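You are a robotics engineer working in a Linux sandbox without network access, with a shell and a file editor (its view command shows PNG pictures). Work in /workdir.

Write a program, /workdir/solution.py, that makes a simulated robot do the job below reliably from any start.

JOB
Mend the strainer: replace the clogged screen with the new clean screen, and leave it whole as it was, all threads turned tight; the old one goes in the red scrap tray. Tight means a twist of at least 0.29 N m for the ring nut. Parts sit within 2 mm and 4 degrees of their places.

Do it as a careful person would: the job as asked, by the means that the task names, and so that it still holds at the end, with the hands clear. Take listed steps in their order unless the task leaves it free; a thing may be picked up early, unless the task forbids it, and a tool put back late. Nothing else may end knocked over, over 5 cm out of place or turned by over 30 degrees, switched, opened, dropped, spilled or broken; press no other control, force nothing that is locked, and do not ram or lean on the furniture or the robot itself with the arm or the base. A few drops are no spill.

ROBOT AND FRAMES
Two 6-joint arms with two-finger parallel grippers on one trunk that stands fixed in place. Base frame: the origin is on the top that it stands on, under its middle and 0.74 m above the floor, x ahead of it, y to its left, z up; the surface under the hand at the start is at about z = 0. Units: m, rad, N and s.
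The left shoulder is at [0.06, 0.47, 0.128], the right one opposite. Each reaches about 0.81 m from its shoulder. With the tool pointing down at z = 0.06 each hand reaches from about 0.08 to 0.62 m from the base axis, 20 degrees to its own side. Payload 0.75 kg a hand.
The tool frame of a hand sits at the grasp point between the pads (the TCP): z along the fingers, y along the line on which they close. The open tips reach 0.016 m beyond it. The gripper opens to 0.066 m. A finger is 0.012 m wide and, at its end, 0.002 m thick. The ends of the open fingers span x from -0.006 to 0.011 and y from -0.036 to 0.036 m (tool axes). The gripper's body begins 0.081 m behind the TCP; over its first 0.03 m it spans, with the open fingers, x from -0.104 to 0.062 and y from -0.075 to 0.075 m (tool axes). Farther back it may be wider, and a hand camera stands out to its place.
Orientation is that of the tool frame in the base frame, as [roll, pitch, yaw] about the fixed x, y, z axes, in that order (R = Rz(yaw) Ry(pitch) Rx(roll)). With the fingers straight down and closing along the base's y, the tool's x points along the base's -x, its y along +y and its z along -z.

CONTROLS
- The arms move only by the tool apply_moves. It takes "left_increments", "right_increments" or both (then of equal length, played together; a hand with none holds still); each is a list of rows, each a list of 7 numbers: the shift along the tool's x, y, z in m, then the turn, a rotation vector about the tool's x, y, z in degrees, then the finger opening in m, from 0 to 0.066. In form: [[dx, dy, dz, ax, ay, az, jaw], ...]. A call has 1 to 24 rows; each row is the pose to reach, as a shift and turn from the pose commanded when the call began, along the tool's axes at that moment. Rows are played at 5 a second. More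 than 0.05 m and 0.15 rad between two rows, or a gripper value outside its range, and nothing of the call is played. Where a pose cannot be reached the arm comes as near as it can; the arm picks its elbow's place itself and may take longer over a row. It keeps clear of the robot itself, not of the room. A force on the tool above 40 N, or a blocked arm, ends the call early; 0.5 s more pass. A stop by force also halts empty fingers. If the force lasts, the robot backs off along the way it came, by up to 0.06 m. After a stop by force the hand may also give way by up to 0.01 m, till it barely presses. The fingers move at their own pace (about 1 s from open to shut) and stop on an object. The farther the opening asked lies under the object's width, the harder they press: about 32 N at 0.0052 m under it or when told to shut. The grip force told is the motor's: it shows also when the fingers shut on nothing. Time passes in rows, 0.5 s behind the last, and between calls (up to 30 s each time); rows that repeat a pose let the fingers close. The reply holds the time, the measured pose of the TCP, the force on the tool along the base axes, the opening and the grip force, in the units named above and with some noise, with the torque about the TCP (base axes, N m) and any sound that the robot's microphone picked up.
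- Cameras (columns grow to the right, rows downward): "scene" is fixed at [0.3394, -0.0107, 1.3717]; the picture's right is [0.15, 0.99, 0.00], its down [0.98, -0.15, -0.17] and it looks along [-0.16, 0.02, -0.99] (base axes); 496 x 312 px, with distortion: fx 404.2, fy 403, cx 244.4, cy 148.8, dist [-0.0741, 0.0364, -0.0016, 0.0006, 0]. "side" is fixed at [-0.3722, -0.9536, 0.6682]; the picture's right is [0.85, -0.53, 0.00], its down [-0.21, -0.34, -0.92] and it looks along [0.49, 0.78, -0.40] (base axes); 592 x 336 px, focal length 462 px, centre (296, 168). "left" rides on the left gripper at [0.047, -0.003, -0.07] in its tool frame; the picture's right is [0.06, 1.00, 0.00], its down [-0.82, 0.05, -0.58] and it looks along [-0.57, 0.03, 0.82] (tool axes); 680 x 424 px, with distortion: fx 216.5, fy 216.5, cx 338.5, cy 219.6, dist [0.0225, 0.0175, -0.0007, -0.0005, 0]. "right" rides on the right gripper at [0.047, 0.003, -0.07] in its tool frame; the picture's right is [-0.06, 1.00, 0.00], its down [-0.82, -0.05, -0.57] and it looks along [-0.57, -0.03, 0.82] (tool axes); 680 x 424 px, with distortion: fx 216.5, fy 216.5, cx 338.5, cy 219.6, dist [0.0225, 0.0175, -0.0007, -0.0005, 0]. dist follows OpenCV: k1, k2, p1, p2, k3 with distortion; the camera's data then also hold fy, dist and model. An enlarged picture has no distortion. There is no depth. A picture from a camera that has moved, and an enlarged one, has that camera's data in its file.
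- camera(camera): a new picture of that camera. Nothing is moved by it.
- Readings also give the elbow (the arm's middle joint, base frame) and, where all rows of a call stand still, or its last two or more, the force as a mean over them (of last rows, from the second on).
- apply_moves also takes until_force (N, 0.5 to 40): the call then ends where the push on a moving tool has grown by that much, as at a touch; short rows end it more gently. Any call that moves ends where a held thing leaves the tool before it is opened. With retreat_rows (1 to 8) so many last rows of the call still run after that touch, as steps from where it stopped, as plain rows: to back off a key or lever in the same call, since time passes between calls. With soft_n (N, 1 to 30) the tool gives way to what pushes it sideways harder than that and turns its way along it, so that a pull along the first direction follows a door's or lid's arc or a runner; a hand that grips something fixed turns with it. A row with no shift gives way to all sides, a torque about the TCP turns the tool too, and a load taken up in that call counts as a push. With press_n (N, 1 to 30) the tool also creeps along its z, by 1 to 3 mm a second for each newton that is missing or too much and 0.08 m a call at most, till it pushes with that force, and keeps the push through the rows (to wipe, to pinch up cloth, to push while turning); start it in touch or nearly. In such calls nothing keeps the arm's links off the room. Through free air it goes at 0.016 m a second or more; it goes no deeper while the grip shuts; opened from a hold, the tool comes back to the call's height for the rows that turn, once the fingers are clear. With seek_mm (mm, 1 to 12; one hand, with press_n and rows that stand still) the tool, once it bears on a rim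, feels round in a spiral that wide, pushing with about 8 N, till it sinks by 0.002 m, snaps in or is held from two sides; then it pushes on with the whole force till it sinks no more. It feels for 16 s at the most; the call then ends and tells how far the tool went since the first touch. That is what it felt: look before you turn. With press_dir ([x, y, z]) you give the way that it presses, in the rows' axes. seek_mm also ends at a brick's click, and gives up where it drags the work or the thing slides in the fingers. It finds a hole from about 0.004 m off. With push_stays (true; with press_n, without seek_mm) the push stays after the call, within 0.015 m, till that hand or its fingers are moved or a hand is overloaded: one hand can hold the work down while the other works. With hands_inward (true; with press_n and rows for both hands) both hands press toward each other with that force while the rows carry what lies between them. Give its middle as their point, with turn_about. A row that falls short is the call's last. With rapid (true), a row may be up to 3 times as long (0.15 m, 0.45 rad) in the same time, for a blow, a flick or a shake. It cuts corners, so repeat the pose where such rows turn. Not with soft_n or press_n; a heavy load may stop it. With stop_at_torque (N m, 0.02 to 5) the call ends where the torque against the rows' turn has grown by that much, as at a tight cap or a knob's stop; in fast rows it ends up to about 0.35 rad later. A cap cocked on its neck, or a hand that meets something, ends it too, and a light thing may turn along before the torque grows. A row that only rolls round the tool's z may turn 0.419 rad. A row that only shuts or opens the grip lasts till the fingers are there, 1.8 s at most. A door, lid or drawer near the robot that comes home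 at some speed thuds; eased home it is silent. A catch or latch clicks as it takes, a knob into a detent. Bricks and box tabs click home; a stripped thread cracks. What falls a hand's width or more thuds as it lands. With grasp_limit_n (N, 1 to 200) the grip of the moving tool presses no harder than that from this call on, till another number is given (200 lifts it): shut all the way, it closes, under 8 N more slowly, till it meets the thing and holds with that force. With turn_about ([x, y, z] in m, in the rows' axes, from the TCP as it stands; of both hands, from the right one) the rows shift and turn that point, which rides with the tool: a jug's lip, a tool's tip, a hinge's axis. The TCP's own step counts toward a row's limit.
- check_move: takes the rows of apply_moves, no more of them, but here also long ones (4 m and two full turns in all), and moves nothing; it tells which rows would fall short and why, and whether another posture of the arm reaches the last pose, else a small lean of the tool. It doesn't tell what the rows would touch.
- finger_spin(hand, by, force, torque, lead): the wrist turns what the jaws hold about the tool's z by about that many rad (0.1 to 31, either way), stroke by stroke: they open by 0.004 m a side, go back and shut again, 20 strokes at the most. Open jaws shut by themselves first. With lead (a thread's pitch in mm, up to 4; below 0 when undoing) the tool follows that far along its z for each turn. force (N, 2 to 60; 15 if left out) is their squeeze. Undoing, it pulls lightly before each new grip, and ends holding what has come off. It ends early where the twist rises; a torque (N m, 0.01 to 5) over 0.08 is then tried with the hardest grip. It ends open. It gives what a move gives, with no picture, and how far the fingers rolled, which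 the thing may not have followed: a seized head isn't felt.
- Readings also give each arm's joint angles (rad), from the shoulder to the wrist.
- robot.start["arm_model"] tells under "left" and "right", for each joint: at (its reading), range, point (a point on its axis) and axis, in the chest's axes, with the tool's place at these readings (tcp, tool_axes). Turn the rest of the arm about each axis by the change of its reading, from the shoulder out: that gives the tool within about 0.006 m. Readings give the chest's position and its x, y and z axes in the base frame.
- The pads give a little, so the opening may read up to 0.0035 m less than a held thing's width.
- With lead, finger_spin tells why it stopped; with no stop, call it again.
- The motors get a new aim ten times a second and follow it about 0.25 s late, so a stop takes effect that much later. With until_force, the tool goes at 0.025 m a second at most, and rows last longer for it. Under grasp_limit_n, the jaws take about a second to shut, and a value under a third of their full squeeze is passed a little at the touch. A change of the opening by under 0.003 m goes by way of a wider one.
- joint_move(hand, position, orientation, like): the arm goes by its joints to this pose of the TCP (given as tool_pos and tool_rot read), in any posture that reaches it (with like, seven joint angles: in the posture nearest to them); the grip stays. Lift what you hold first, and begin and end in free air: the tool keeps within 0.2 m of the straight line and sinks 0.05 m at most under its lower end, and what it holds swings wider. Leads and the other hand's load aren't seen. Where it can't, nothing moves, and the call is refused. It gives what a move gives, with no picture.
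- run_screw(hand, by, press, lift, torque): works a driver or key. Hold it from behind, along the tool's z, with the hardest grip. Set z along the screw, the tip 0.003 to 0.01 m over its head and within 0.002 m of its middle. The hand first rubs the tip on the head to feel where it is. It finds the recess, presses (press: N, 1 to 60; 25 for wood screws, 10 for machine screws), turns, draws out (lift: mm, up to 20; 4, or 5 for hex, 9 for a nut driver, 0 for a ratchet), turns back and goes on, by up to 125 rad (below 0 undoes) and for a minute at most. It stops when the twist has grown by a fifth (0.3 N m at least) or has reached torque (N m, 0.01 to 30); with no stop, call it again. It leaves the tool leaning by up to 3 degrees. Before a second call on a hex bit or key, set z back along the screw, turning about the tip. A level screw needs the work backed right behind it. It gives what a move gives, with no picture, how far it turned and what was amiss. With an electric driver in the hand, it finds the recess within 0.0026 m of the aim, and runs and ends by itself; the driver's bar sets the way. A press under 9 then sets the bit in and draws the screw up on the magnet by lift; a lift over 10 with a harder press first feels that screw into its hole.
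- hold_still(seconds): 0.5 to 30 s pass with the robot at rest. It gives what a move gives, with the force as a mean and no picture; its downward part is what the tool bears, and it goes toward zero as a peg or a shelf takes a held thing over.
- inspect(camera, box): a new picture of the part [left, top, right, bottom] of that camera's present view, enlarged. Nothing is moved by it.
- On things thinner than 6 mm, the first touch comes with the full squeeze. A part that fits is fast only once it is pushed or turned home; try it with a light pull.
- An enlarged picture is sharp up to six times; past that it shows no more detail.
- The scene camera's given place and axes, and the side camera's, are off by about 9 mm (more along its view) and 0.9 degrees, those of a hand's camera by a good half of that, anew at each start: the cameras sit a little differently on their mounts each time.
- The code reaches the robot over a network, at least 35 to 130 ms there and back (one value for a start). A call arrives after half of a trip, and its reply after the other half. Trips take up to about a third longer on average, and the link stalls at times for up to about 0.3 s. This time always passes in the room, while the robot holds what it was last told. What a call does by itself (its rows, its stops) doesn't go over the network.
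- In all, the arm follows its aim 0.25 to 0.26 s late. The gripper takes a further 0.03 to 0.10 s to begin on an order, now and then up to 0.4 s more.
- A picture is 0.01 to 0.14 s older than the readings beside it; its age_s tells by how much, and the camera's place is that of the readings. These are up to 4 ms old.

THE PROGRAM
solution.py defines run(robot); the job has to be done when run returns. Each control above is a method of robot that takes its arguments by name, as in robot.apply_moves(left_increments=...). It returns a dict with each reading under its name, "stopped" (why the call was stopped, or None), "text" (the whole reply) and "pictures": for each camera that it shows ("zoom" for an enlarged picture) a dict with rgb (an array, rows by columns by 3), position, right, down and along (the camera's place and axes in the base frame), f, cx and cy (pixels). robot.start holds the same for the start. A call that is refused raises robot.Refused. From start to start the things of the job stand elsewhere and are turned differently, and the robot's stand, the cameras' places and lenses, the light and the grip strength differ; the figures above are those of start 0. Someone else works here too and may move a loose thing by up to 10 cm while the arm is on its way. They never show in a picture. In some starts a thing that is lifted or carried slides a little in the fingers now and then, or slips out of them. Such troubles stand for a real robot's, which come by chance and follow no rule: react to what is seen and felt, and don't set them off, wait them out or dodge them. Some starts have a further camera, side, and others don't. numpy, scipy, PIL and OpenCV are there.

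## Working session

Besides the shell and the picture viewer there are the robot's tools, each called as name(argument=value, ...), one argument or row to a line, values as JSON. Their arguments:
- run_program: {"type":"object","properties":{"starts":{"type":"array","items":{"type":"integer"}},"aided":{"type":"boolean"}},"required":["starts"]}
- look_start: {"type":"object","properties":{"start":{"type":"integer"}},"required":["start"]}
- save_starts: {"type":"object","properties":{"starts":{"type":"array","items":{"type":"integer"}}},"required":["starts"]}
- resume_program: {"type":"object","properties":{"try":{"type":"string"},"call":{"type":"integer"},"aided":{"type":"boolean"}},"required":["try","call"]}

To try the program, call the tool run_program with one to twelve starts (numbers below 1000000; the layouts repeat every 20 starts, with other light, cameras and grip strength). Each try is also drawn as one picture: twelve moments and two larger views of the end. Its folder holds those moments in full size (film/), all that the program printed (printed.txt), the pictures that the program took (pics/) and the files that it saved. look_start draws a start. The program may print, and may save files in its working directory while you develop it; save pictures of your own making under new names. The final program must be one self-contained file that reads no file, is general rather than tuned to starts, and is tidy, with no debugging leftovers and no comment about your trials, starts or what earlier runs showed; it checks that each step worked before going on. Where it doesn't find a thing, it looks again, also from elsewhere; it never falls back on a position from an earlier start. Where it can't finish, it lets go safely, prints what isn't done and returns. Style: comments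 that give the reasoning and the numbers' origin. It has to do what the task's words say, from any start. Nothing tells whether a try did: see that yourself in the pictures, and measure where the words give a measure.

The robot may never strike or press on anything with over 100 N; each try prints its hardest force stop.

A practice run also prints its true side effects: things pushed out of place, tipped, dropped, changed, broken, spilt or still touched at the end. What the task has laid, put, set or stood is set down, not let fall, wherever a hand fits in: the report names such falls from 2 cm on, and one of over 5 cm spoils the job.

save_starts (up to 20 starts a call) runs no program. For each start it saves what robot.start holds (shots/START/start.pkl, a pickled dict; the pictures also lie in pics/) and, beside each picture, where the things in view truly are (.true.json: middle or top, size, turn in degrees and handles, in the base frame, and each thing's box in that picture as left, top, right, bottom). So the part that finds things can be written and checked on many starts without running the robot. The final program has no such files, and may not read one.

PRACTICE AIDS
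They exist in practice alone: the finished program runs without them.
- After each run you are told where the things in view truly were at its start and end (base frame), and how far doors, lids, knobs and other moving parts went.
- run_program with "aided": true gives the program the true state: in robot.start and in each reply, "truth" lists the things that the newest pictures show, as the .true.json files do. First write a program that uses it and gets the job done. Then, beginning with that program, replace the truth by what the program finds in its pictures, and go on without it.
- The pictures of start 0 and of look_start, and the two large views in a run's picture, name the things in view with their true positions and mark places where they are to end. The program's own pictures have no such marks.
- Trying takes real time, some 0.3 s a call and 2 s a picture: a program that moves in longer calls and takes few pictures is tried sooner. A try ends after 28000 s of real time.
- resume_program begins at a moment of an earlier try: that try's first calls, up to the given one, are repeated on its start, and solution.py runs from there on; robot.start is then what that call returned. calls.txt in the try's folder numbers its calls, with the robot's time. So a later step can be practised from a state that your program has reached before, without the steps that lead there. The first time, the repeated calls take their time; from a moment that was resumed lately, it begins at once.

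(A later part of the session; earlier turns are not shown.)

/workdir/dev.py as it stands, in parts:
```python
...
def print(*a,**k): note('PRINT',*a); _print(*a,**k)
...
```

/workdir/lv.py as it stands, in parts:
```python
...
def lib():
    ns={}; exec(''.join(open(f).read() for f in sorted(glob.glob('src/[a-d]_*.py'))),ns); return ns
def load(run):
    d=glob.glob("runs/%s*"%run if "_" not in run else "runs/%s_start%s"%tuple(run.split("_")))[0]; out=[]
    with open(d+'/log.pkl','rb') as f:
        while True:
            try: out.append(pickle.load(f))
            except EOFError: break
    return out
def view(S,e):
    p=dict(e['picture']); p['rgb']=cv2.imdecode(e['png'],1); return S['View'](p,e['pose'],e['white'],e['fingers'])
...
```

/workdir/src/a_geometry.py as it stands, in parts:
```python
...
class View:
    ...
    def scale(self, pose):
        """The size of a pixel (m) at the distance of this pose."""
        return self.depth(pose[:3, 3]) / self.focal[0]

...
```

```bash
cd /workdir && cat src/d_a_place.py src/d_b_carry.py
```

```text
# ---------------------------------------------------------------- the workplace

STRAINER = "strainer"
# Heights of the parts' middles over the bench, as measured on the strainer. The loose nut rests on
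# the top of its thread.
SCREEN_SEATED, NUT_TIGHT, NUT_LOOSE = 66 * MM, 46 * MM, 55 * MM


class Workplace:
    """The two arms and what they know of the bench: finding things and getting about."""

    def __init__(self, robot):
        self.robot = robot
        self.arms = [Arm(robot, side) for side in ("left", "right")]
        self.room = Room()
        self.scene = View(robot.start["pictures"]["scene"])
        self.scene.bench_colour = bench_colour(self.scene)
        self.scene_shift = np.eye(4)    # what brings the scene camera into line with the hands' cameras
        self.plate = None
        self.turner = None              # the arm nearer the strainer, which works the nut
        self.places = {}                # where each loose thing was last seen

    def on_head(self, z):
        return raised(self.plate, z)

    def at_strainer(self, pose):
        return apart(pose, self.plate) < 0.015

    def by_strainer(self, place):
        """Whether a thing there may lie on the plate (80 x 136 mm) or lean on it or on the hose barbs."""
        return np.all(abs(apply(inverse(self.plate), [*place[:2], 0])[:2]) < [0.06, 0.11])

    def remember(self, thing, pose):
        self.places[thing] = pose
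        self.room.note_thing(thing, pose)

    def forget(self, thing):
        self.places.pop(thing, None)
        self.room.posts.pop(thing.name, None)

    def nearest_arm(self, place):
        return min((arm for arm in self.arms if arm.load is None), key=lambda arm: norm(arm.shoulder[:2] - place))

    # -- the first look round

    def survey(self):
        """Find the strainer, calibrate both arms on its screws and map the bench."""
        shots = []
        for arm in self.arms:
            shots.append((arm, arm.q, arm.lens.picture))
            arm.move(arm.rest)      # back toward the shoulder, away from whatever stands ahead
            view = arm.picture()
            arm.bench_colour = bench_colour(view)
            shots.append((arm, arm.q, view.picture))
            self.calibrate_mount(arm)
        from_scene = self.sight_from(self.scene_picture, COVER, NUT_TIGHT - COVER.half)
        self.find_strainer(from_scene)
        for arm in sorted(self.arms, key=lambda arm: arm is not self.turner):
            shots += self.calibrate(arm)
            arm.go(arm.sweep(arm.q, arm.posture(arm.lookout(self.plate[:2, 3], 0.25, 0.0))))
            arm.go(arm.sweep(arm.q, arm.posture(arm.rest)))
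        if from_scene is not None and apart(from_scene, self.plate) < 0.06:
            self.scene_shift = frame([*(self.plate - from_scene)[:2, 3], 0])
        for arm, q, picture in shots:
            self.room.carve(View(picture, arm.pose_at(q) @ arm.mount, arm.bench_colour))
        self.room.note(STRAINER, self.plate,
                       [([0, 0, 0], 0.03, 0.047)] + [([0, y, 0], 0.04, 0.036) for y in (-0.045, 0, 0.045)])
        self.remember(COVER, self.on_head(NUT_TIGHT))
        self.remember(CLOGGED, self.on_head(SCREEN_SEATED))
        self.locate(TRAY)
        self.locate(CLEAN)

    @staticmethod
    def calibrate_mount(arm):
        """The fingers show only against a light background, so turn the hand until they have one."""
        for yaw in (0, -50, 50, -100, 100):
            if yaw:
                arm.move(spun(arm.rest, np.sign(arm.shoulder[1]) * yaw * DEG))
            if arm.calibrate_mount():
                return
        raise Failed(f"the {arm.side} camera does not show its fingers clearly")

    def find_strainer(self, nut):
        """Find the blue nut, unless its pose is given, and confirm it by the plate's screws."""
        cameras = self.cameras()
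        while self.plate is None:
            if nut is not None:
                place = nut[:2, 3]
                arm = self.nearest_arm(place)
                for back, yaw in ((0.02, 0), (0.05, 40), (0.0, -40)):
                    arm.go(arm.sweep(arm.q, arm.posture(arm.lookout(place - [back, 0], 0.29, yaw * DEG))))
                    seen = search_plate(arm.picture(around(upright(place, 0), (0.09, 0.09), (0, 0.04))), place)
                    if seen is not None:
                        self.plate, self.turner = upright(seen[:2, 3], 0, np.arctan2(seen[1, 0], seen[0, 0])), arm
                        return
            picture = next(cameras, None)
            if picture is None:
                raise Failed("the strainer is nowhere to be seen")
            nut = self.sight_from(picture, COVER, NUT_TIGHT - COVER.half)

    def calibrate(self, arm):
        """Fit the arm to sightings of the plate in several postures. Gives whole pictures taken there."""
        shots, side = [], np.sign(arm.shoulder[1])
        # Shift from the plate (m), height (m) and the camera's heading from the arm's own (degrees).
        for x, y, z, yaw in ((-0.02, 0, 0.25, 70), (-0.03, 0.07, 0.21, 10), (-0.01, -0.03, 0.2, -70),
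                             (0, 0.01, 0.16, 0), (-0.02, 0.03, 0.17, 90), (0, 0, 0.17, -90), (0, 0.04, 0.18, 40)):
            if len(arm.sightings) == 4:
                break
            place = self.plate[:2, 3]
            pose = arm.lookout(place + [x, side * y], z, arm.bearing(place) + side * yaw * DEG)
            arm.go(arm.sweep(arm.q, arm.posture(pose)))
            shots.append((arm, arm.q, arm.picture().picture))
            half = 0.072 if arm.sightings else 0.095
            seen = search_plate(arm.picture(around(self.plate, (half - 0.025, half), (0, 0.04))), place)
            if seen is not None:
                if seen[:3, 0] @ self.plate[:3, 0] < 0:     # the plate looks the same turned about
                    seen = seen @ upright([0, 0], 0, np.pi)
                arm.sightings.append((arm.q, inverse(seen) @ arm.pose))
                self.plate = arm.calibrate(self.plate, plate_is_known=arm is not self.turner)
        if len(arm.sightings) < 2:
            raise Failed(f"the {arm.side} camera does not show the strainer's screws")
        return shots

    # -- finding things

    def scene_picture(self, points=None):
        if points is None:
            picture = self.robot.camera(camera="scene")["pictures"]["scene"]
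        else:
            picture = enlarged(self.robot, "scene", self.scene.posed(self.scene_shift @ self.scene.pose), points)
        return View(picture, self.scene_shift @ View(picture).pose, self.scene.bench_colour)

    def cameras(self, moving=True):
        """Ways to take a picture: as things stand, with the hands out of the way, then from new places."""
        pictures = [self.scene_picture] + [arm.picture for arm in self.arms]
        yield from pictures
        if not moving:
            return
        free = [arm for arm in self.arms if arm.load is None]
        for arm in free:
            self.withdraw(arm)
        yield from pictures
        for x, y, yaw in ((0.16, 0.1, 0), (0.1, 0.1, -120), (0.3, 0.2, -30), (0.25, 0.35, 40), (0.0, 0.22, -120)):
            for arm in free:
                side = np.sign(arm.shoulder[1])
                self.travel(arm, arm.lookout(np.array([x, side * y]), 0.3, side * yaw * DEG))
                yield arm.picture
                self.withdraw(arm)
            yield self.scene_picture

    def sight_from(self, picture, thing, floor=0.0, closely=False):
        """The thing's pose if this camera shows it. With closely, a hand goes to look where it is by the strainer."""
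        for place in candidates(picture(), thing)[:4]:
            if closely and self.by_strainer(place):
                pose = self.look_closely(thing, place)
            else:
                half = thing.radius + 0.04
                pose = recognise(picture(around(upright(place, 0), (half, half), (0, 0.06))), thing, place, floor)
            if pose is not None:
                return pose
        return None

    def look_closely(self, thing, place):
        """The pose of a thing that may have fallen onto the strainer, at any height and slant."""
        view = self.overlook(place).sight(self.plate, around(upright(place, 0), (0.06, 0.06), (0, 0.1)))
        pose = track(view, thing, self.on_head(NUT_LOOSE if thing is COVER else SCREEN_SEATED), STAYING, 8 * MM)
        if pose is None:
            pose = recognise(view, thing, place)
        return recognise(view, thing, place, 0.02, leaning=True) if pose is None else pose

    def locate(self, thing):
        """Where the thing was last seen; if that no longer holds, it is searched for."""
        cameras = self.cameras()
        while thing not in self.places:
            picture = next(cameras, None)
            if picture is None:
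                raise Failed(f"the {thing.name} is nowhere to be seen")
            pose = self.sight_from(picture, thing, closely=thing is not TRAY)
            if pose is not None:
                self.remember(thing, pose)
        return self.places[thing]

    def glance(self, thing):
        """Note it if a camera shows, as things stand, that someone has moved the thing."""
        for picture in self.cameras(moving=False):
            pose = self.sight_from(picture, thing)
            if pose is not None:
                if thing not in self.places or apart(pose, self.places[thing]) > 0.02:
                    self.remember(thing, pose)
                return

    def examine(self, arm, thing, pose):
        """The thing's pose from close by, given roughly where it is; None if it is not there."""
        half = max(thing.radius, thing.half) + (0.008 if self.at_strainer(pose) else 0.025)
        box = around(frame(pose[:3, 3]), (half, half), (-thing.half, thing.half + 0.005))
        view = arm.sight(self.plate, box) if self.by_strainer(pose[:3, 3]) else arm.picture(box)
        seen = track(view, thing, pose, STAYING, 12 * MM)
        return recognise(view, thing, pose[:2, 3]) if seen is None else seen

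    # -- getting about

    def travel(self, arm, goal):
        """Go to goal by the lowest way that keeps clear, if need be by way of the resting place."""
        for other in self.arms:
            if other is not arm and other.load is None and goal is not arm.rest:
                self.withdraw(other)
        slim = finger_points(arm.jaw if arm.load is None else arm.load.width)
        if arm.load is not None:
            slim = np.vstack([slim, apply(arm.held, arm.load.points[::10])])
        ways = []
        for z in (0.0, 0.1, 0.12, 0.15, 0.19, 0.24):
            over = arm.posture(at_height(goal, max(z, goal[2, 3])))
            for detour in ([], [arm.posture(at_height(arm.rest, max(z, 0.15)))]) if over is not None else ():
                try:
                    path = arm.line(arm.q, at_height(arm.pose, max(z, arm.pose[2, 3])))
                    for q in detour + [over]:
                        path += arm.sweep(path[-1], q)
                    path += arm.line(over, goal)
                except Mishap:
                    continue
                crowding = self.room.crowding([arm.pose_at(q) for q in path], slim, floor=0.0)
                ways.append((crowding.max() + z + 0.3 * len(detour), path))
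            if ways and min(cost for cost, _ in ways) < z + 0.02:
                break
        if not ways:
            raise Mishap(f"the {arm.side} arm finds no way to {goal[:3, 3].round(3)}")
        arm.go(min(ways, key=lambda way: way[0])[1])

    def withdraw(self, arm):
        if apart(arm.pose, arm.rest) > 0.03:
            self.travel(arm, arm.rest)

    def overlook(self, place):
        """Bring the nearer hand over place, clear of the whole strainer's height. Gives that arm."""
        arm = self.nearest_arm(place)
        poses = [arm.lookout(place, 0.15, arm.bearing(place) + yaw * DEG) for yaw in (0, -40, 40, -80, 80)]
        self.travel(arm, poses[self.room.crowding(poses, finger_points(OPEN)).argmin()])
        return arm


# ---------------------------------------------------------------- picking and placing

HOVER = 0.06                    # over a grip: the fingertips clear the thing's top by 2 cm
SPINS = np.arange(0, 360, 15) * DEG
# The nut sinks onto the bowl's flange when the bowl is lifted: from the head, and from the bench.
SINK_ON_HEAD, SINK_ON_BENCH = NUT_LOOSE - NUT_TIGHT, 5 * MM


def grip_pose(thing, pose, yaw, pitch):
    """The tool's pose on the thing. On one that lies, the fingers close across it, nearest to yaw."""
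    axis = pose[:3, 2] * np.copysign(1, pose[2, 2])
    point = pose[:3, 3] + thing.grip * axis[2] * axis
    if lean(pose) > 20 * DEG:
        yaw += wrapped(2 * (np.arctan2(axis[1], axis[0]) - yaw)) / 2
        point[2] += 5 * MM      # the tipped fingers' corners reach 19 mm under the TCP, the screen only 16
    return downward(point, point[2], yaw, pitch)


def in_fingers(tool, pose):
    """A round thing's pose in the tool's frame: its z toward the hand, its y squared by the closing jaws."""
    held = inverse(tool) @ pose
    axis = held[:3, 2] * np.copysign(1, -held[2, 2])
    return tipped(frame(held[:3, 3] * [1, 0, 1]), np.arctan2(axis[0], axis[2]))


def holds(goals, held):
    """The tool poses that put a round thing, held like this, at one of the goals."""
    return [spun(goal, spin) @ inverse(held) for goal in goals for spin in SPINS]


class Carrier(Workplace):
    """Takes things up and sets them down, by sight."""

    def hung(self, thing, pose):
        """The pose that the thing's coloured part takes when the gripped part is lifted from there."""
        if thing is not COVER:
            return pose
        return raised(pose, -(SINK_ON_HEAD if self.at_strainer(pose) else SINK_ON_BENCH))

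    def best_pose(self, arm, tools, thing, pose, hover=HOVER):
        """The cost and the best of these tool poses for work on the thing at pose, reached also from above."""
        tools = [tool for tool in tools if tool[2, 2] < -0.45]
        without = [thing.name]
        if self.at_strainer(pose):
            without += [STRAINER] + [other.name for other, place in self.places.items() if self.at_strainer(place)]
        costs = self.room.crowding(tools, finger_points(OPEN), without) if tools else np.zeros(0)
        # The arm gives way most easily across its own plane, and a held part pivots most easily
        # along the tool's x: with the two together, the arm yields before the part does.
        costs += [0.15 * abs(tool[:2, 0] @ heading(arm.bearing(tool[:3, 3]))) + (lean(tool) / (35 * DEG)) ** 2
                  for tool in tools]
        for k in np.argsort(costs):
            if all(arm.posture(raised(tools[k], up)) is not None for up in (hover, 0)):
                return costs[k], tools[k]
        return np.inf, None

    def plan_grip(self, thing, pose, goals):
        """The arm, yaw and pitch to take the thing from pose such that it can also be brought to a goal."""
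        best = (np.inf,)
        for pitch in np.array([0, 10, 20, 30, -30, 40, -40, 50, -50]) * DEG:
            if (pitch / (35 * DEG)) ** 2 > best[0]:
                break
            for arm in self.arms:
                grips = [grip_pose(thing, pose, yaw, pitch) for yaw in SPINS]
                cost, grip = self.best_pose(arm, grips, thing, pose)
                if grip is not None:
                    cost += self.best_pose(arm, holds(goals, in_fingers(grip, pose)), thing, goals[0])[0]
                    cost += 0.1 * (arm is not self.turner)
                    if cost < best[0]:
                        best = (cost, arm, np.arctan2(-grip[0, 1], grip[1, 1]), pitch)
        if best[0] == np.inf:
            raise Failed(f"no arm can bring the {thing.name} where it belongs")
        return best[1:]

    def pick(self, thing, goals):
        """Close a hand on the thing, looking again at each stage of the approach. Gives that arm."""
        pose = self.locate(thing)
        arm, yaw, pitch = self.plan_grip(thing, self.hung(thing, pose), goals)
        self.travel(arm, raised(grip_pose(thing, self.hung(thing, pose), yaw, pitch), HOVER))
        for height, leeway in ((0.025, 0.025), (0.0, 0.008), (0.0, 0.008)):
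            seen = self.examine(arm, thing, pose)
            if seen is None:
                self.forget(thing)
                raise Mishap(f"the {thing.name} is no longer where it was")
            self.remember(thing, seen)
            if apart(seen, pose) > leeway or abs(seen[:3, 2] @ pose[:3, 2]) < np.cos(20 * DEG):
                raise Mishap(f"the {thing.name} has moved")
            pose = seen
            grip = grip_pose(thing, self.hung(thing, pose), yaw, pitch)
            if apart(grip, arm.pose) > 5 * MM:
                arm.move(at_height(grip, arm.pose[2, 3]))
            arm.settle(raised(grip, height), within=(1.5 if height else 0.8) * MM)
        arm.set_jaw(0.0)
        self.forget(thing)
        if abs(arm.width - thing.width) > 4 * MM:
            raise Mishap(f"the fingers did not close on the {thing.name}")
        arm.load = thing
        arm.gripped = arm.held = in_fingers(arm.pose, self.hung(thing, pose))
        return arm

    def lift(self, arm, height):
        arm.move(raised(arm.pose, height), pace=7 * MM)
        self.check_hold(arm)

    def check_hold(self, arm, sighting=False):
        """Measure how the load sits in the fingers; with sighting, also where the hand is over the plate."""
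        thing = arm.load
        if abs(arm.width - thing.width) > 5 * MM:
            raise Mishap(f"the {thing.name} has slipped in the fingers")
        box = around(arm.pose @ arm.held, (thing.radius + 0.01,) * 2, (-thing.half - 0.012, thing.half + 0.006))
        view = arm.sight(self.plate, box) if sighting else arm.picture(box)
        held = track(view.posed(arm.mount), thing, arm.gripped, IN_HAND, 15 * MM, pivot=np.eye(4))
        if held is None:
            raise Mishap(f"the {thing.name} has shifted too far in the fingers")
        arm.held = held

    def hover(self, arm, goals, height):
        """Bring the load to this height over a goal. Gives that goal, turned as suits the arm."""
        _, tool = self.best_pose(arm, holds(goals, arm.held), arm.load, goals[0], height)
        if tool is None:
            raise Mishap(f"the {arm.side} arm cannot put the {arm.load.name} down as it is held")
        self.travel(arm, raised(tool, height))
        return tool @ arm.held

    def align(self, arm, goal):
        """Bring the load, wherever it has slid to in the fingers, to goal: within 1 mm over the strainer."""
        precise = self.at_strainer(goal)
        within = (1 if precise else 3) * MM
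        for _ in range(5):
            arm.settle(goal @ inverse(arm.held), 0.6 * within, lever=0.035)
            self.check_hold(arm, sighting=precise)
            miss = difference(goal, arm.pose @ arm.held)
            if norm(miss[:2]) < within and abs(miss[2]) < 3 * within and norm(miss[3:5]) < 2.5 * DEG:
                return

    @staticmethod
    def lower(arm, goal):
        """Go down in 4 mm steps until the hand stays behind. Gives how far above goal the load came to rest.

        The soft arm then presses with a few newtons, too little for the force reading to tell.
        """
        tool = goal @ inverse(arm.held)
        arm.relax()
        for height in np.arange(-6 * MM, arm.pose[2, 3] - tool[2, 3] - 2 * MM, 4 * MM)[::-1]:
            arm.move(raised(tool, height), pace=2 * MM, blind=True)
            if arm.pose[2, 3] - arm.aimed[2, 3] > 3.5 * MM:
                break
        short = arm.pose[2, 3] - tool[2, 3]
        arm.relax()
        return short

    def let_go(self, arm):
        """Open by 8 mm a side, which stays clear of the tray's walls, and rise off the thing."""
        thing, pose = arm.load, arm.pose @ arm.held
        arm.load = None
        arm.set_jaw(thing.width + 16 * MM)
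        self.remember(thing, raised(pose, pose[2, 3] - self.hung(thing, pose)[2, 3]))
        arm.move(raised(arm.pose, HOVER), pace=8 * MM)
        arm.set_jaw(OPEN)

    def parking(self, arm, thing):
        """The poses in which the thing may rest on a bare spot near the strainer, on this arm's side."""
        x, y = np.meshgrid(np.arange(-0.2, 0.21, 0.01), np.arange(-0.3, 0.31, 0.01))
        spots = self.plate[:3, 3] + np.stack([x, y, 0 * x + 0.01], -1).reshape(-1, 3)
        reach = norm(spots[:, :2] - arm.shoulder[:2])
        score = (np.minimum(self.room.clearance(spots), 0.09) - 0.1 * norm(spots - self.plate[:3, 3])
                 - 0.1 * abs(reach - 0.3) - (reach < 0.22) - (reach > 0.5))
        return [self.hung(thing, pose) for pose in thing.rests(spots[score.argmax()])]

    def recover(self):
        """Set down what a hand still holds, and get the hands off everything."""
        for arm in self.arms:
            arm.read(self.robot.hold_still(seconds=0.5))
            arm.relax()
            if arm.load is not None and arm.width < 8 * MM:
                arm.load = None
            if arm.load is None and arm.jaw < OPEN:
                arm.set_jaw(OPEN, grasp_limit_n=200)
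            if arm.pose[2, 3] < 0.13:
                arm.move(at_height(arm.pose, 0.15 if arm.load is COVER else 0.13), pace=8 * MM)
            if arm.load is not None:
                thing = arm.load
                self.lower(arm, self.hover(arm, self.parking(arm, thing), 0.035))
                self.let_go(arm)
                self.forget(thing)
```

```bash
cd /workdir && cat src/d_c_job.py dev.py; cat sm.py lv.py rf.py
```

```text
# ---------------------------------------------------------------- the job

LEAD = 3 * MM                   # the thread's pitch
THREAD_TURNS = 3.4              # the nut comes free after 3 to 3.4 turns
STROKE = 150 * DEG
NUT_GRIP = 10 * MM              # over the nut's middle: the fingertips end 3 mm above its lower edge
# Torque readings (N m). They hold up to 0.15 of the wrist's own friction, so TIGHT leaves well over
# the 0.29 asked for; the fingers slip on the nut at about 0.9. A free nut runs at under 0.1.
TIGHT, ENOUGH, JAMMED = 0.6, 0.48, 0.35
TRAY_FLOOR = 4 * MM
MISHAPS = 15                    # how many are put right before the job is given up


class Job(Carrier):

    def __init__(self, robot):
        super().__init__(robot)
        self.turns_on = THREAD_TURNS    # how far the nut has to be undone to come free
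        self.scrapped = self.seated = self.tight = False

    # -- the nut

    def stroke_range(self):
        """The headings between which the hand turns on the nut with most room around it."""
        yaws = self.turner.bearing(self.plate[:3, 3]) + np.arange(-135, 136, 15) * DEG
        poses = [self.at_nut(NUT_TIGHT, yaw) for yaw in yaws]
        costs = self.room.crowding(poses, finger_points(OPEN), (STRAINER, COVER.name, CLEAN.name, CLOGGED.name))
        costs += 0.01 * abs(yaws - yaws.mean())
        low = yaws[np.convolve(costs, np.ones(round(STROKE / (15 * DEG)) + 1), "valid").argmin()]
        return low, low + STROKE

    def at_nut(self, z, yaw):
        return downward(self.plate[:2, 3], z + NUT_GRIP, yaw)

    def nut_height(self, z):
        """The height of the nut's middle, expected at z; the picture tells it to about 1.5 mm."""
        seen = self.examine(self.turner, COVER, self.on_head(z))
        if seen is None or apart(seen, self.plate) > 3 * MM or seen[2, 3] > NUT_LOOSE + 5 * MM:
            self.forget(COVER)
            raise Mishap("the ring nut does not sit squarely on the strainer")
        z = np.clip(seen[2, 3], NUT_TIGHT, NUT_LOOSE)
        self.remember(COVER, self.on_head(z))
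        return z

    def reach_nut(self, yaw):
        """Come down over the bowl; the open fingers have only 3.5 mm to spare beside the nut. Gives its height."""
        arm, z = self.turner, np.clip(self.locate(COVER)[2, 3], NUT_TIGHT, NUT_LOOSE)
        self.travel(arm, raised(self.at_nut(z, yaw), 0.08))
        for height in (0.08, 0.03):
            arm.settle(raised(self.at_nut(z, yaw), height), 1 * MM)
            z = self.nut_height(z)
        arm.settle(raised(self.at_nut(z, yaw), 0.03))
        arm.settle(self.at_nut(z, yaw), pace=6 * MM)
        return z

    def grip_nut(self, z, yaw):
        arm = self.turner
        arm.settle(self.at_nut(z, yaw), 1 * MM)
        arm.set_jaw(0.0)
        if abs(arm.width - 58 * MM) > 3 * MM:
            raise Mishap("the fingers did not close on the ring nut")

    def release_nut(self):
        self.turner.relax()
        self.turner.set_jaw(OPEN)

    def roll(self, angle, rise, pace=0.125, **options):
        """Turn the gripped nut about the vertical; above 0 undoes. Gives the angle turned and why it stopped."""
        arm = self.turner
        before = arm.pose
        stop = arm.play(arm.line(arm.aim, raised(spun(arm.aimed, angle), rise), turn_pace=pace), blind=True, **options)
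        turned = difference(arm.pose, before)[5]
        self.turns_on -= turned / (2 * np.pi)
        return turned, stop

    def wind_up(self, limit):
        """Tighten a degree at a time, which adds about 0.05 N m, up to limit. Gives the most that was felt."""
        arm, most = self.turner, 0.0
        for _ in range(20):
            self.roll(-1 * DEG, 0.0)
            arm.read(self.robot.hold_still(seconds=0.6))
            most = max(most, arm.reply[arm.side + "_wrist_torque"][2])
            if most >= limit:
                break
        return most

    def unscrew(self):
        low, _ = self.stroke_range()
        z = self.reach_nut(low)
        while self.turns_on > 0:
            self.grip_nut(z, low)
            rise = min(LEAD * STROKE / (2 * np.pi), NUT_LOOSE - z)
            _, stop = self.roll(STROKE, rise)
            self.release_nut()
            if stop:
                raise Mishap(f"undoing the ring nut was stopped: {stop}")
            z = self.nut_height(z + rise)
        self.turner.move(raised(self.turner.pose, 0.07), pace=0.012)

    # -- the steps

    def take_cover_off(self):
        if self.turns_on > 0:
            self.unscrew()
        self.glance(TRAY)
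        if not self.scrapped:
            self.glance(CLEAN)
        goals = self.parking(self.turner, COVER)
        arm = self.pick(COVER, goals)
        # A light pull: of 8 mm commanded, a free bowl rises by 4 mm or more, one on the thread by under 1.5.
        before = arm.pose
        arm.move(raised(arm.aimed, 8 * MM), pace=2 * MM, blind=True)
        if arm.pose[2, 3] - before[2, 3] < 2.5 * MM:
            arm.relax()
            self.let_go(arm)
            self.turns_on = 0.8
            raise Mishap("the ring nut is still on its thread")
        self.lift(arm, 0.065)
        goal = self.hover(arm, goals, 0.025)
        self.align(arm, raised(goal, 0.015))
        self.lower(arm, goal)
        self.let_go(arm)

    def scrap_clogged(self):
        arm = self.pick(CLOGGED, CLOGGED.rests(self.locate(TRAY)[:3, 3], TRAY_FLOOR))
        self.lift(arm, 0.035)
        for _ in range(5):
            tray = self.locate(TRAY)
            goal = self.hover(arm, CLOGGED.rests(tray[:3, 3], TRAY_FLOOR), 0.06)
            seen = self.examine(arm, TRAY, tray)
            if seen is None:
                self.forget(TRAY)
                continue
            self.remember(TRAY, seen)
            if apart(seen, tray) < 0.025:
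                goal[:2, 3] = seen[:2, 3]
                break
        else:
            raise Mishap("the scrap tray does not show under the hand")
        self.align(arm, raised(goal, 0.045))
        self.align(arm, raised(goal, 0.012))
        self.lower(arm, goal)
        self.let_go(arm)
        self.check_scrap(arm)

    def check_scrap(self, arm):
        self.scrapped = False
        for thing in (TRAY, CLOGGED):
            seen = self.examine(arm, thing, self.locate(thing))
            if seen is None:
                self.forget(thing)
            else:
                self.remember(thing, seen)
        x, y, z = (inverse(self.locate(TRAY)) @ self.locate(CLOGGED))[:3, 3]
        # Within the walls (120 x 100 mm inside), and no higher than when it stands on the floor.
        if abs(x) > 0.055 or abs(y) > 0.045 or z > 0.022:
            raise Mishap("the clogged screen is not in the tray")
        self.scrapped = True

    def is_seated(self, pose):
        """A screen that has missed the spigot stands 8 mm high or leans."""
        return (pose is not None and apart(pose, self.plate) < 2 * MM and lean(pose) < 3.5 * DEG
                and abs(pose[2, 3] - SCREEN_SEATED) < 3 * MM)

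    def set_on_head(self, arm, z, heights):
        """Lower the load onto the head till its middle is at z, aligning it at these heights above, and let go."""
        goal = self.hover(arm, [self.on_head(z)], heights[0])
        self.align(arm, raised(goal, heights[0]))
        for _ in range(3):
            self.align(arm, raised(goal, heights[1]))
            if self.lower(arm, goal) < 4 * MM:
                self.let_go(arm)
                return
            arm.move(raised(goal, heights[1]) @ inverse(arm.held), pace=4 * MM)
        raise Mishap(f"the {arm.load.name} does not go all the way down")

    def seat_clean(self):
        goal = self.on_head(SCREEN_SEATED)
        if CLEAN not in self.places or not self.at_strainer(self.places[CLEAN]):
            self.glance(CLEAN)
        if self.is_seated(self.locate(CLEAN)):
            arm = self.overlook(self.plate[:2, 3])
        else:
            arm = self.pick(CLEAN, [goal])
            self.lift(arm, 0.03)
            self.set_on_head(arm, SCREEN_SEATED, (0.03, 0.014))
        self.forget(CLEAN)
        seen = self.examine(arm, CLEAN, goal)
        if seen is not None:
            self.remember(CLEAN, seen)
        if not self.is_seated(seen):
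            raise Mishap("the clean screen is not seated")
        self.seated = True

    def put_cover_on(self):
        arm = self.pick(COVER, [self.on_head(NUT_TIGHT)])
        self.lift(arm, 0.03)
        self.set_on_head(arm, NUT_TIGHT, (0.072, 0.018))    # 15 mm over the screen, then 9 mm over the thread
        self.turns_on = 0.0

    def screw_on(self):
        _, high = self.stroke_range()
        z = self.reach_nut(high)
        for _ in range(16):
            self.grip_nut(z, high)
            # Slowly where the thread may catch or bottom, as the stop comes 0.3 s late. The hand sinks
            # a little faster than the thread, which keeps the nut pressed onto it.
            pace = 0.125 if NUT_TIGHT + 2.5 * MM < z < NUT_LOOSE - 2 * MM else 0.06
            turned, stop = self.roll(-STROKE, -2 * MM, pace, stop_at_torque=0.2)
            z += LEAD * turned / (2 * np.pi)
            torque = self.wind_up(TIGHT if z < NUT_TIGHT + 3 * MM else JAMMED) if stop else 0.0
            self.release_nut()
            z = self.nut_height(z)
            if z < NUT_TIGHT + 3 * MM:
                if torque >= ENOUGH:
                    self.tight = True
                    return
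            elif torque >= JAMMED or self.turns_on > 1.5 + (NUT_LOOSE - z) / LEAD:
                break
        self.turns_on = min(self.turns_on, 0.4 + (NUT_LOOSE - z) / LEAD)
        self.seated = False
        raise Mishap("the ring nut does not run down its thread")

    def clear_away(self):
        self.recover()
        self.check_scrap(self.overlook(self.locate(TRAY)[:2, 3]))

    def next_step(self):
        """What is to be done next, going by what has been seen; a mishap may so lead back a step."""
        if self.tight:
            return self.clear_away if self.scrapped else self.scrap_clogged
        if self.at_strainer(self.locate(COVER)):
            return self.screw_on if self.seated else self.take_cover_off
        if not self.scrapped:
            return self.scrap_clogged
        return self.put_cover_on if self.seated else self.seat_clean

    def mend(self):
        self.survey()
        for mishaps in range(MISHAPS + 1):
            try:
                if mishaps:
                    self.recover()
                while (step := self.next_step()) != self.clear_away:
                    step()
                return self.clear_away()
            except Mishap as mishap:
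                print(f"Trying again: {mishap}.")
                if self.turns_on <= 0:
                    self.seated = False     # whatever went wrong may have knocked the screen
        raise Failed("too many mishaps")

    def left_to_do(self):
        steps = {"the clogged screen is not in the tray": self.scrapped,
                 "the clean screen is not known to be seated": self.seated,
                 "the ring nut has not been tightened on it": self.tight}
        return [text for text, done in steps.items() if not done]


def run(robot):
    job = Job(robot)
    try:
        job.mend()
        print("Done: the clean screen is in, the nut is tight and the clogged screen is in the tray.")
    except (Failed, robot.Refused) as failure:
        print(f"Stopped, as {failure}. Not done: {'; '.join(job.left_to_do()) or 'the last check'}.")
    for _ in range(3):
        try:
            job.recover()
            for arm in job.arms:
                job.withdraw(arm)
            return
        except (Failed, robot.Refused) as failure:
            print(f"The hands are not yet clear: {failure}.")


import pickle,time,inspect as _insp
np.set_printoptions(precision=1,suppress=True,linewidth=200)
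STATE=dict(truth={},t=0,n=0);OUT=open('trace.txt','w')
def note(*a):
    OUT.write(' '.join(['%.0f #%d'%(STATE['t'],STATE['n'])]+[str(x) for x in a])+'\n'); OUT.flush()
_print=print
def print(*a,**k): note('PRINT',*a); _print(*a,**k)
KNOWN=('time','left','right','chest','stopped','text','pictures','truth')
class Spy:
    def __init__(s,r): s.r=r; s.start=r.start; s.Refused=r.Refused; s.see(r.start)
    def see(s,rep):
        STATE['t']=rep.get('time',STATE['t'])
        if rep.get('truth'): STATE['truth']={t['name']:t for t in rep['truth']}
        if rep.get('stopped'): note('STOP',rep['stopped'])
        extra={k:v for k,v in rep.items() if not k.startswith(KNOWN) and k not in('arm_model','taken','stops so far') and ' times;' not in k}
        if extra: note('EXTRA',str(extra)[:300])
    def __getattr__(s,n):
        f=getattr(s.r,n)
        def g(**k):
            rep=f(**k); STATE['n']+=1; s.see(rep); return rep
        return g
TN={'clean screen':'clean screen','clogged screen':'clogged screen','bowl with its nut':'ring nut','scrap tray':'scrap tray'}
def tru(thing):
    t=STATE['truth'].get(TN[thing.name]); return '' if t is None else ('true',np.array(t['centre'])*1000,t.get('tilt'))
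def store(tag,view,**k):
    ok,png=cv2.imencode('.png',view.rgb); pic={a:b for a,b in view.picture.items() if a!='rgb'}
    e=dict(tag=tag,png=png,picture=pic,pose=view.pose,white=view.bench_colour,fingers=view.fingers,truth=STATE['truth'],n=STATE['n'],plate=STATE.get('job') and STATE['job'].plate,**k)
    with open('log.pkl','ab') as f: pickle.dump(e,f)
    STATE['k']=STATE.get('k',-1)+1; return STATE['k']
_track,_recognise,_refine,_search,_cand,_fit=track,recognise,refine_plate,search_plate,candidates,fit_outline
def fit_outline(*a):
    r=_fit(*a); STATE['b']=r[1]; return r
def track(view,thing,pose,spread,reach,pivot=None):
    STATE['b']=9; p=_track(view,thing,pose,spread,reach,pivot); b=STATE['b']
    if _insp.currentframe().f_back.f_code.co_name!='recognise':
        k=store('track',view,thing=thing.name,points=thing.points,pivot=pivot,start=pose,spread=spread,reach=reach,result=p,badness=b)
        note('[%d]'%k,'track' if pivot is None else 'hold',thing.name[:7],*(('NONE',) if p is None else ('d',difference(p,pose)[:3]*1000,difference(p,pose)[3:]/DEG,'at',p[:3,3]*1000)),'bad %.2f'%b,*tru(thing))
    return p
def recognise(view,thing,near,floor=0.0,leaning=False):
    STATE['b']=9; p=_recognise(view,thing,near,floor,leaning); k=store('recognise',view,floor=floor,leaning=leaning,thing=thing.name,near=near,result=p)
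    note('[%d] recog'%k,thing.name[:7],*(('NONE',) if p is None else (p[:3,3]*1000,round(float(lean(p)/DEG)))),'bad %.2f'%STATE['b'],*tru(thing)); return p
def refine_plate(view,plate,spread,reach=3*MM):
    p,n=_refine(view,plate,spread,reach)
    if _insp.currentframe().f_back.f_code.co_name=='sight': note('   sight',n,difference(p,plate)[:3]*1000,difference(p,plate)[3:]/DEG)
    return p,n
def search_plate(view,place):
    p=_search(view,place); k=store('search',view,place=place,result=p); note('[%d] search'%k,place*1000,'NONE' if p is None else p[:3,3]*1000); return p
def candidates(view,thing):
    c=_cand(view,thing); k=store('cand',view,thing=thing.name,result=c); note('[%d] cand'%k,thing.name[:7],(np.array(c[:3])*1000).round().tolist(),*tru(thing)); return c
def _wrap(cls,name,after=None):
    f=getattr(cls,name); static=isinstance(_insp.getattr_static(cls,name),staticmethod)
    def g(self,*a,**k):
        if cls is Job: STATE['job']=self
        if after is None: note('==',name)
        r=f(*a,**k) if static else f(self,*a,**k)
        if after: after(self,r,*a)
        return r
    setattr(cls,name,g)
def pose_s(p): return '%s yaw %.0f pitch %.0f'%(p[:3,3]*1000,np.arctan2(p[0,1],p[1,1])/-DEG,lean(p)/DEG)
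for n in('survey','take_cover_off','scrap_clogged','seat_clean','put_cover_on','screw_on','unscrew','recover','clear_away'):
    if hasattr(Job,n): _wrap(Job,n)
_wrap(Job,'travel',lambda j,r,arm,g:note('travel',arm.side,pose_s(g),'miss',difference(g,arm.pose)[:3]*1000))
_wrap(Job,'stroke_range',lambda j,r:note('range',np.array(r)/DEG))
_wrap(Job,'lower',lambda j,r,arm,g:note('lower short %.1f'%(r*1000),'miss',difference(g,arm.pose@arm.held)[:2]*1000))
_wrap(Job,'wind_up',lambda j,r,l:note('wind_up',l,r,'turns %.2f'%j.turns_on))
_wrap(Job,'calibrate',lambda j,r,arm:note('calib',arm.side,len(arm.sightings),arm.calibration[:6]/DEG,arm.calibration[6:]*1000,j.plate[:3,3]*1000,'mount',difference(arm.mount,arm.told_mount)[:3]*1000))
_wrap(Arm,'set_jaw',lambda a,r,w:note('jaw',a.side,pose_s(a.pose),'w %.1f'%(a.width*1000),a.reply[a.side+'_grip_force']))
_wrap(Arm,'settle',lambda a,r,g,*x:note('   settle',difference(g,a.pose)[:3]*1000))
_run=run
def run(robot):
    t=time.process_time()
    try: _run(Spy(robot))
    finally:
        j=STATE.get('job'); note('cpu',time.process_time()-t)
        if j: pickle.dump(dict(solid=np.packbits(j.room.solid),posts=j.room.posts),open('room.pkl','wb'))
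"""sm.py runs... : one block per run with anomalies"""
import sys,glob,re,numpy as np
def nums(s): return [float(x) for x in re.findall(r'-?\d+\.?\d*',s)]
for a in sys.argv[1:]:
  for d in sorted(glob.glob('runs/%s*'%a)):
    L=open(d+'/trace.txt').read().split('\n'); out=[]
    bad=[(float(re.search(r'bad ([\d.]+)',l)[1]),l) for l in L if ' bad ' in l and 'NONE' not in l]
    sights=[int(l.split('sight')[1].split()[0]) for l in L if '  sight' in l]
    shorts=[l.split('short ')[1].split()[0] for l in L if 'lower short' in l]
    wind=[l.split('wind_up ')[1] for l in L if 'wind_up' in l]
    cal=[l.split('calib ')[1].split()[1] for l in L if 'calib ' in l]
    grips=[nums(l.split(' w ')[1])[1] for l in L if ' jaw ' in l]
    none=[re.search(r'\[(\d+)\] (\w+) ?(\w*)',l).groups() for l in L if 'NONE' in l]
    hold=[nums(l.split(' d ')[1])[:6] for l in L if ' hold ' in l and ' d ' in l]
    miss=[np.abs(nums(l.split('miss')[1])).max() for l in L if ' travel ' in l]
    print('%s t=%s cal=%s grip=%.0f sights<3:%d/%d short=%s wind=%s travelmiss=%.0f'%(d[5:],L[-2].split()[0],''.join(cal),max(grips or [0]),sum(s<3 for s in sights),len(sights),' '.join(shorts),wind,max(miss or [0])))
    print('   holdmax',np.abs(hold).max(0).round(1).tolist() if hold else None,'bad>.3:',[re.search(r'\[(\d+)\] (\w+) (\w+)',l).expand(r'\1:\3')+'=%.2f'%b for b,l in bad if b>.3][:8],'NONE:',[':'.join(n) for n in none][:12])
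    for l in L:
        if ('PRINT' in l and 'Done' not in l) or 'EXTRA' in l or ('STOP' in l and 'torque grew' not in l): out.append(l[:170])
    for l in out[:4]: print('   ',l)
"""lv.py RUN COLS WIDTH idx...  montage of log entries with overlays -> v/m.png"""
import sys,pickle,glob,numpy as np,cv2
def lib():
    ns={}; exec(''.join(open(f).read() for f in sorted(glob.glob('src/[a-d]_*.py'))),ns); return ns
def load(run):
    d=glob.glob("runs/%s*"%run if "_" not in run else "runs/%s_start%s"%tuple(run.split("_")))[0]; out=[]
    with open(d+'/log.pkl','rb') as f:
        while True:
            try: out.append(pickle.load(f))
            except EOFError: break
    return out
def view(S,e):
    p=dict(e['picture']); p['rgb']=cv2.imdecode(e['png'],1); return S['View'](p,e['pose'],e['white'],e['fingers'])
def things(S): return {t.name:t for t in (S['CLEAN'],S['CLOGGED'],S['COVER'],S['TRAY'])}
def draw(S,e):
    v=view(S,e); im=v.rgb[...,::-1].copy(); T=things(S)
    def hull(pts,c): cv2.polylines(im,[(cv2.convexHull(np.clip(v.project(pts),-3000,3000).astype(np.float32))*8).astype(np.int32)],True,c,1,cv2.LINE_AA,3)
    if e['tag']=='track':
        hull(S['apply'](e['start'],e['points']),(0,200,255))
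        if e['result'] is not None: hull(S['apply'](e['result'],e['points']),(0,255,0))
    if e['tag']=='recognise' and e['result'] is not None: hull(S['apply'](e['result'],T[e['thing']].points),(0,255,0))
    if e['tag']=='cand':
        for k,p in enumerate(e['result']): cv2.circle(im,tuple(int(x) for x in v.project(np.r_[p,0.035])),8,(0,255,0) if k==0 else (0,0,255),1)
    if e['tag']=='search' and e['result'] is not None:
        for p in v.project(S['apply'](e['result'],S['SCREWS'])): cv2.circle(im,tuple(int(x) for x in p),8,(0,255,0),1)
    if e['tag'] in('track','recognise'):
        m=(T[e['thing']].colour(v)>1).astype(np.uint8); cv2.drawContours(im,cv2.findContours(m,cv2.RETR_LIST,cv2.CHAIN_APPROX_NONE)[0],-1,(255,0,255),1)
    for f in v.fingers: cv2.polylines(im,[f.astype(np.int32)],True,(255,255,255),1)
    return im
def montage(ims,cols,W,labels):
    H=int(W*0.75); rows=-(-len(ims)//cols); out=np.zeros((rows*H,cols*W,3),np.uint8)
    for k,(im,l) in enumerate(zip(ims,labels)):
        s=min(W/im.shape[1],H/im.shape[0]); im=cv2.resize(im,None,fx=s,fy=s,interpolation=cv2.INTER_AREA)[:H,:W]
        cv2.putText(im,l,(3,14),0,0.5,(0,0,0),3); cv2.putText(im,l,(3,14),0,0.5,(255,255,255),1)
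        out[k//cols*H:k//cols*H+im.shape[0],k%cols*W:k%cols*W+im.shape[1]]=im
    cv2.imwrite('v/m.png',out)
if __name__=='__main__':
    S=lib(); ims=[];ls=[];L={}
    for a in sys.argv[4:]:
        r,i=(a.split(':') if ':' in a else (sys.argv[1],a))
        if r not in L: L[r]=load(r)
        e=L[r][int(i)]; ims.append(draw(S,e)); ls.append('%s %s %s'%(a,e['tag'],e.get('thing','')[:7]))
    montage(ims,int(sys.argv[2]),int(sys.argv[3]),ls)
"""rf.py runs...: refit all logged track/recognise entries with the current src; print changes"""
import lv,sys,numpy as np,glob
S=lv.lib(); T=lv.things(S); B={}
f=S['fit_outline']
def spy(*a):
    r=f(*a); B['b']=r[1]; return r
S['fit_outline']=spy
for r in sys.argv[1:]:
    out=[]
    for i,e in enumerate(lv.load(r)):
        if e['tag'] not in('track','recognise'): continue
        v=lv.view(S,e); B['b']=9; th=T[e['thing']]
        p=S['track'](v,th,e['start'],e['spread'],e['reach'],e['pivot']) if e['tag']=='track' else S['recognise'](v,th,e['near'],e['floor'],e['leaning'])
        o=e['result']; d=None if p is None or o is None else np.linalg.norm(p[:3,3]-o[:3,3])*1000
        if (p is None)!=(o is None) or (d or 0)>1 or (p is not None and B['b']>.27): out.append('%d:%s:%s b%.2f'%(i,e['thing'][:5],'lost' if p is None else 'new' if o is None else '%.1f'%d,B['b']))
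    print(r,' | '.join(out))
```

```bash
cd /workdir && cat > t5.py <<'EOF'
import lv,sys,numpy as np
S=lv.lib()
for r in ('016_14','016_13'):
    for i,e in enumerate(lv.load(r)):
        if e['tag']=='search':
            v=lv.view(S,e); print(r,i,v.size,v.focal.round(),'mm/px %.2f'%(v.scale(S['frame']([*e['place'],0.02]))*1000),v.eye.round(3),e['result'] is not None)
EOF
python t5.py | head -40; python lv.py 016_14 2 600 2 3 4 5
```

```text
016_14 4 [680 423] [586. 586.] mm/px 0.53 [0.126 0.086 0.358] False
016_14 5 [680 423] [469. 469.] mm/px 0.70 [0.108 0.054 0.361] False
016_14 6 [680 423] [501. 501.] mm/px 0.61 [0.156 0.116 0.363] False
016_14 11 [680 423] [600. 600.] mm/px 0.53 [0.126 0.086 0.363] False
016_14 12 [680 423] [465. 465.] mm/px 0.70 [0.108 0.057 0.364] False
016_14 13 [680 423] [496. 496.] mm/px 0.62 [0.155 0.117 0.362] False
016_14 16 [680 423] [590. 590.] mm/px 0.53 [0.147 0.08  0.363] False
016_14 17 [680 423] [467. 467.] mm/px 0.70 [0.129 0.05  0.363] False
016_14 18 [680 423] [504. 504.] mm/px 0.61 [0.177 0.112 0.364] False
016_14 21 [680 423] [597. 597.] mm/px 0.53 [0.134 0.069 0.363] False
016_14 22 [680 423] [463. 463.] mm/px 0.70 [0.117 0.04  0.362] False
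016_14 23 [680 423] [498. 498.] mm/px 0.62 [0.164 0.1   0.363] False
016_14 28 [680 423] [586. 586.] mm/px 0.53 [0.127 0.084 0.359] False
016_14 29 [680 423] [465. 465.] mm/px 0.70 [0.11  0.055 0.361] False
016_14 30 [680 423] [498. 498.] mm/px 0.61 [0.156 0.115 0.362] False
016_14 33 [680 423] [597. 597.] mm/px 0.53 [0.146 0.082 0.364] False
016_14 34 [680 423] [467. 467.] mm/px 0.70 [0.129 0.05  0.362] False
016_14 35 [680 423] [504. 504.] mm/px 0.61 [0.176 0.11  0.363] False
016_14 38 [680 423] [597. 597.] mm/px 0.53 [0.135 0.069 0.365] False
016_14 39 [680 423] [467. 467.] mm/px 0.70 [0.115 0.04  0.362] False
016_14 40 [680 423] [501. 501.] mm/px 0.61 [0.164 0.098 0.363] False
016_14 43 [680 423] [593. 593.] mm/px 0.53 [0.149 0.079 0.363] False
016_14 44 [680 423] [465. 465.] mm/px 0.70 [0.128 0.053 0.362] False
016_14 45 [680 423] [504. 504.] mm/px 0.61 [0.177 0.112 0.364] False
016_14 48 [680 423] [586. 586.] mm/px 0.53 [0.137 0.07  0.359] False
016_14 49 [680 423] [465. 465.] mm/px 0.70 [0.117 0.043 0.361] False
016_14 50 [680 423] [504. 504.] mm/px 0.61 [0.166 0.103 0.364] False
016_14 55 [680 423] [590. 590.] mm/px 0.53 [0.127 0.085 0.361] False
016_14 56 [680 423] [469. 469.] mm/px 0.70 [0.106 0.057 0.364] False
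016_14 57 [680 423] [501. 501.] mm/px 0.61 [0.157 0.116 0.363] False
016_14 60 [680 423] [600. 600.] mm/px 0.53 [0.149 0.079 0.364] False
016_14 61 [680 423] [461. 461.] mm/px 0.70 [0.131 0.048 0.361] False
016_14 62 [680 423] [504. 504.] mm/px 0.61 [0.176 0.108 0.365] False
016_14 65 [680 423] [590. 590.] mm/px 0.53 [0.138 0.069 0.356] False
016_14 66 [680 423] [467. 467.] mm/px 0.70 [0.118 0.041 0.361] False
016_14 67 [680 423] [501. 501.] mm/px 0.61 [0.168 0.103 0.364] False
016_14 72 [680 423] [587. 587.] mm/px 0.54 [0.126 0.084 0.362] False
016_14 73 [680 423] [467. 467.] mm/px 0.70 [0.106 0.058 0.364] False
016_14 74 [680 423] [504. 504.] mm/px 0.61 [0.156 0.117 0.363] False
016_14 79 [680 423] [596. 596.] mm/px 0.53 [0.147 0.082 0.362] False
```

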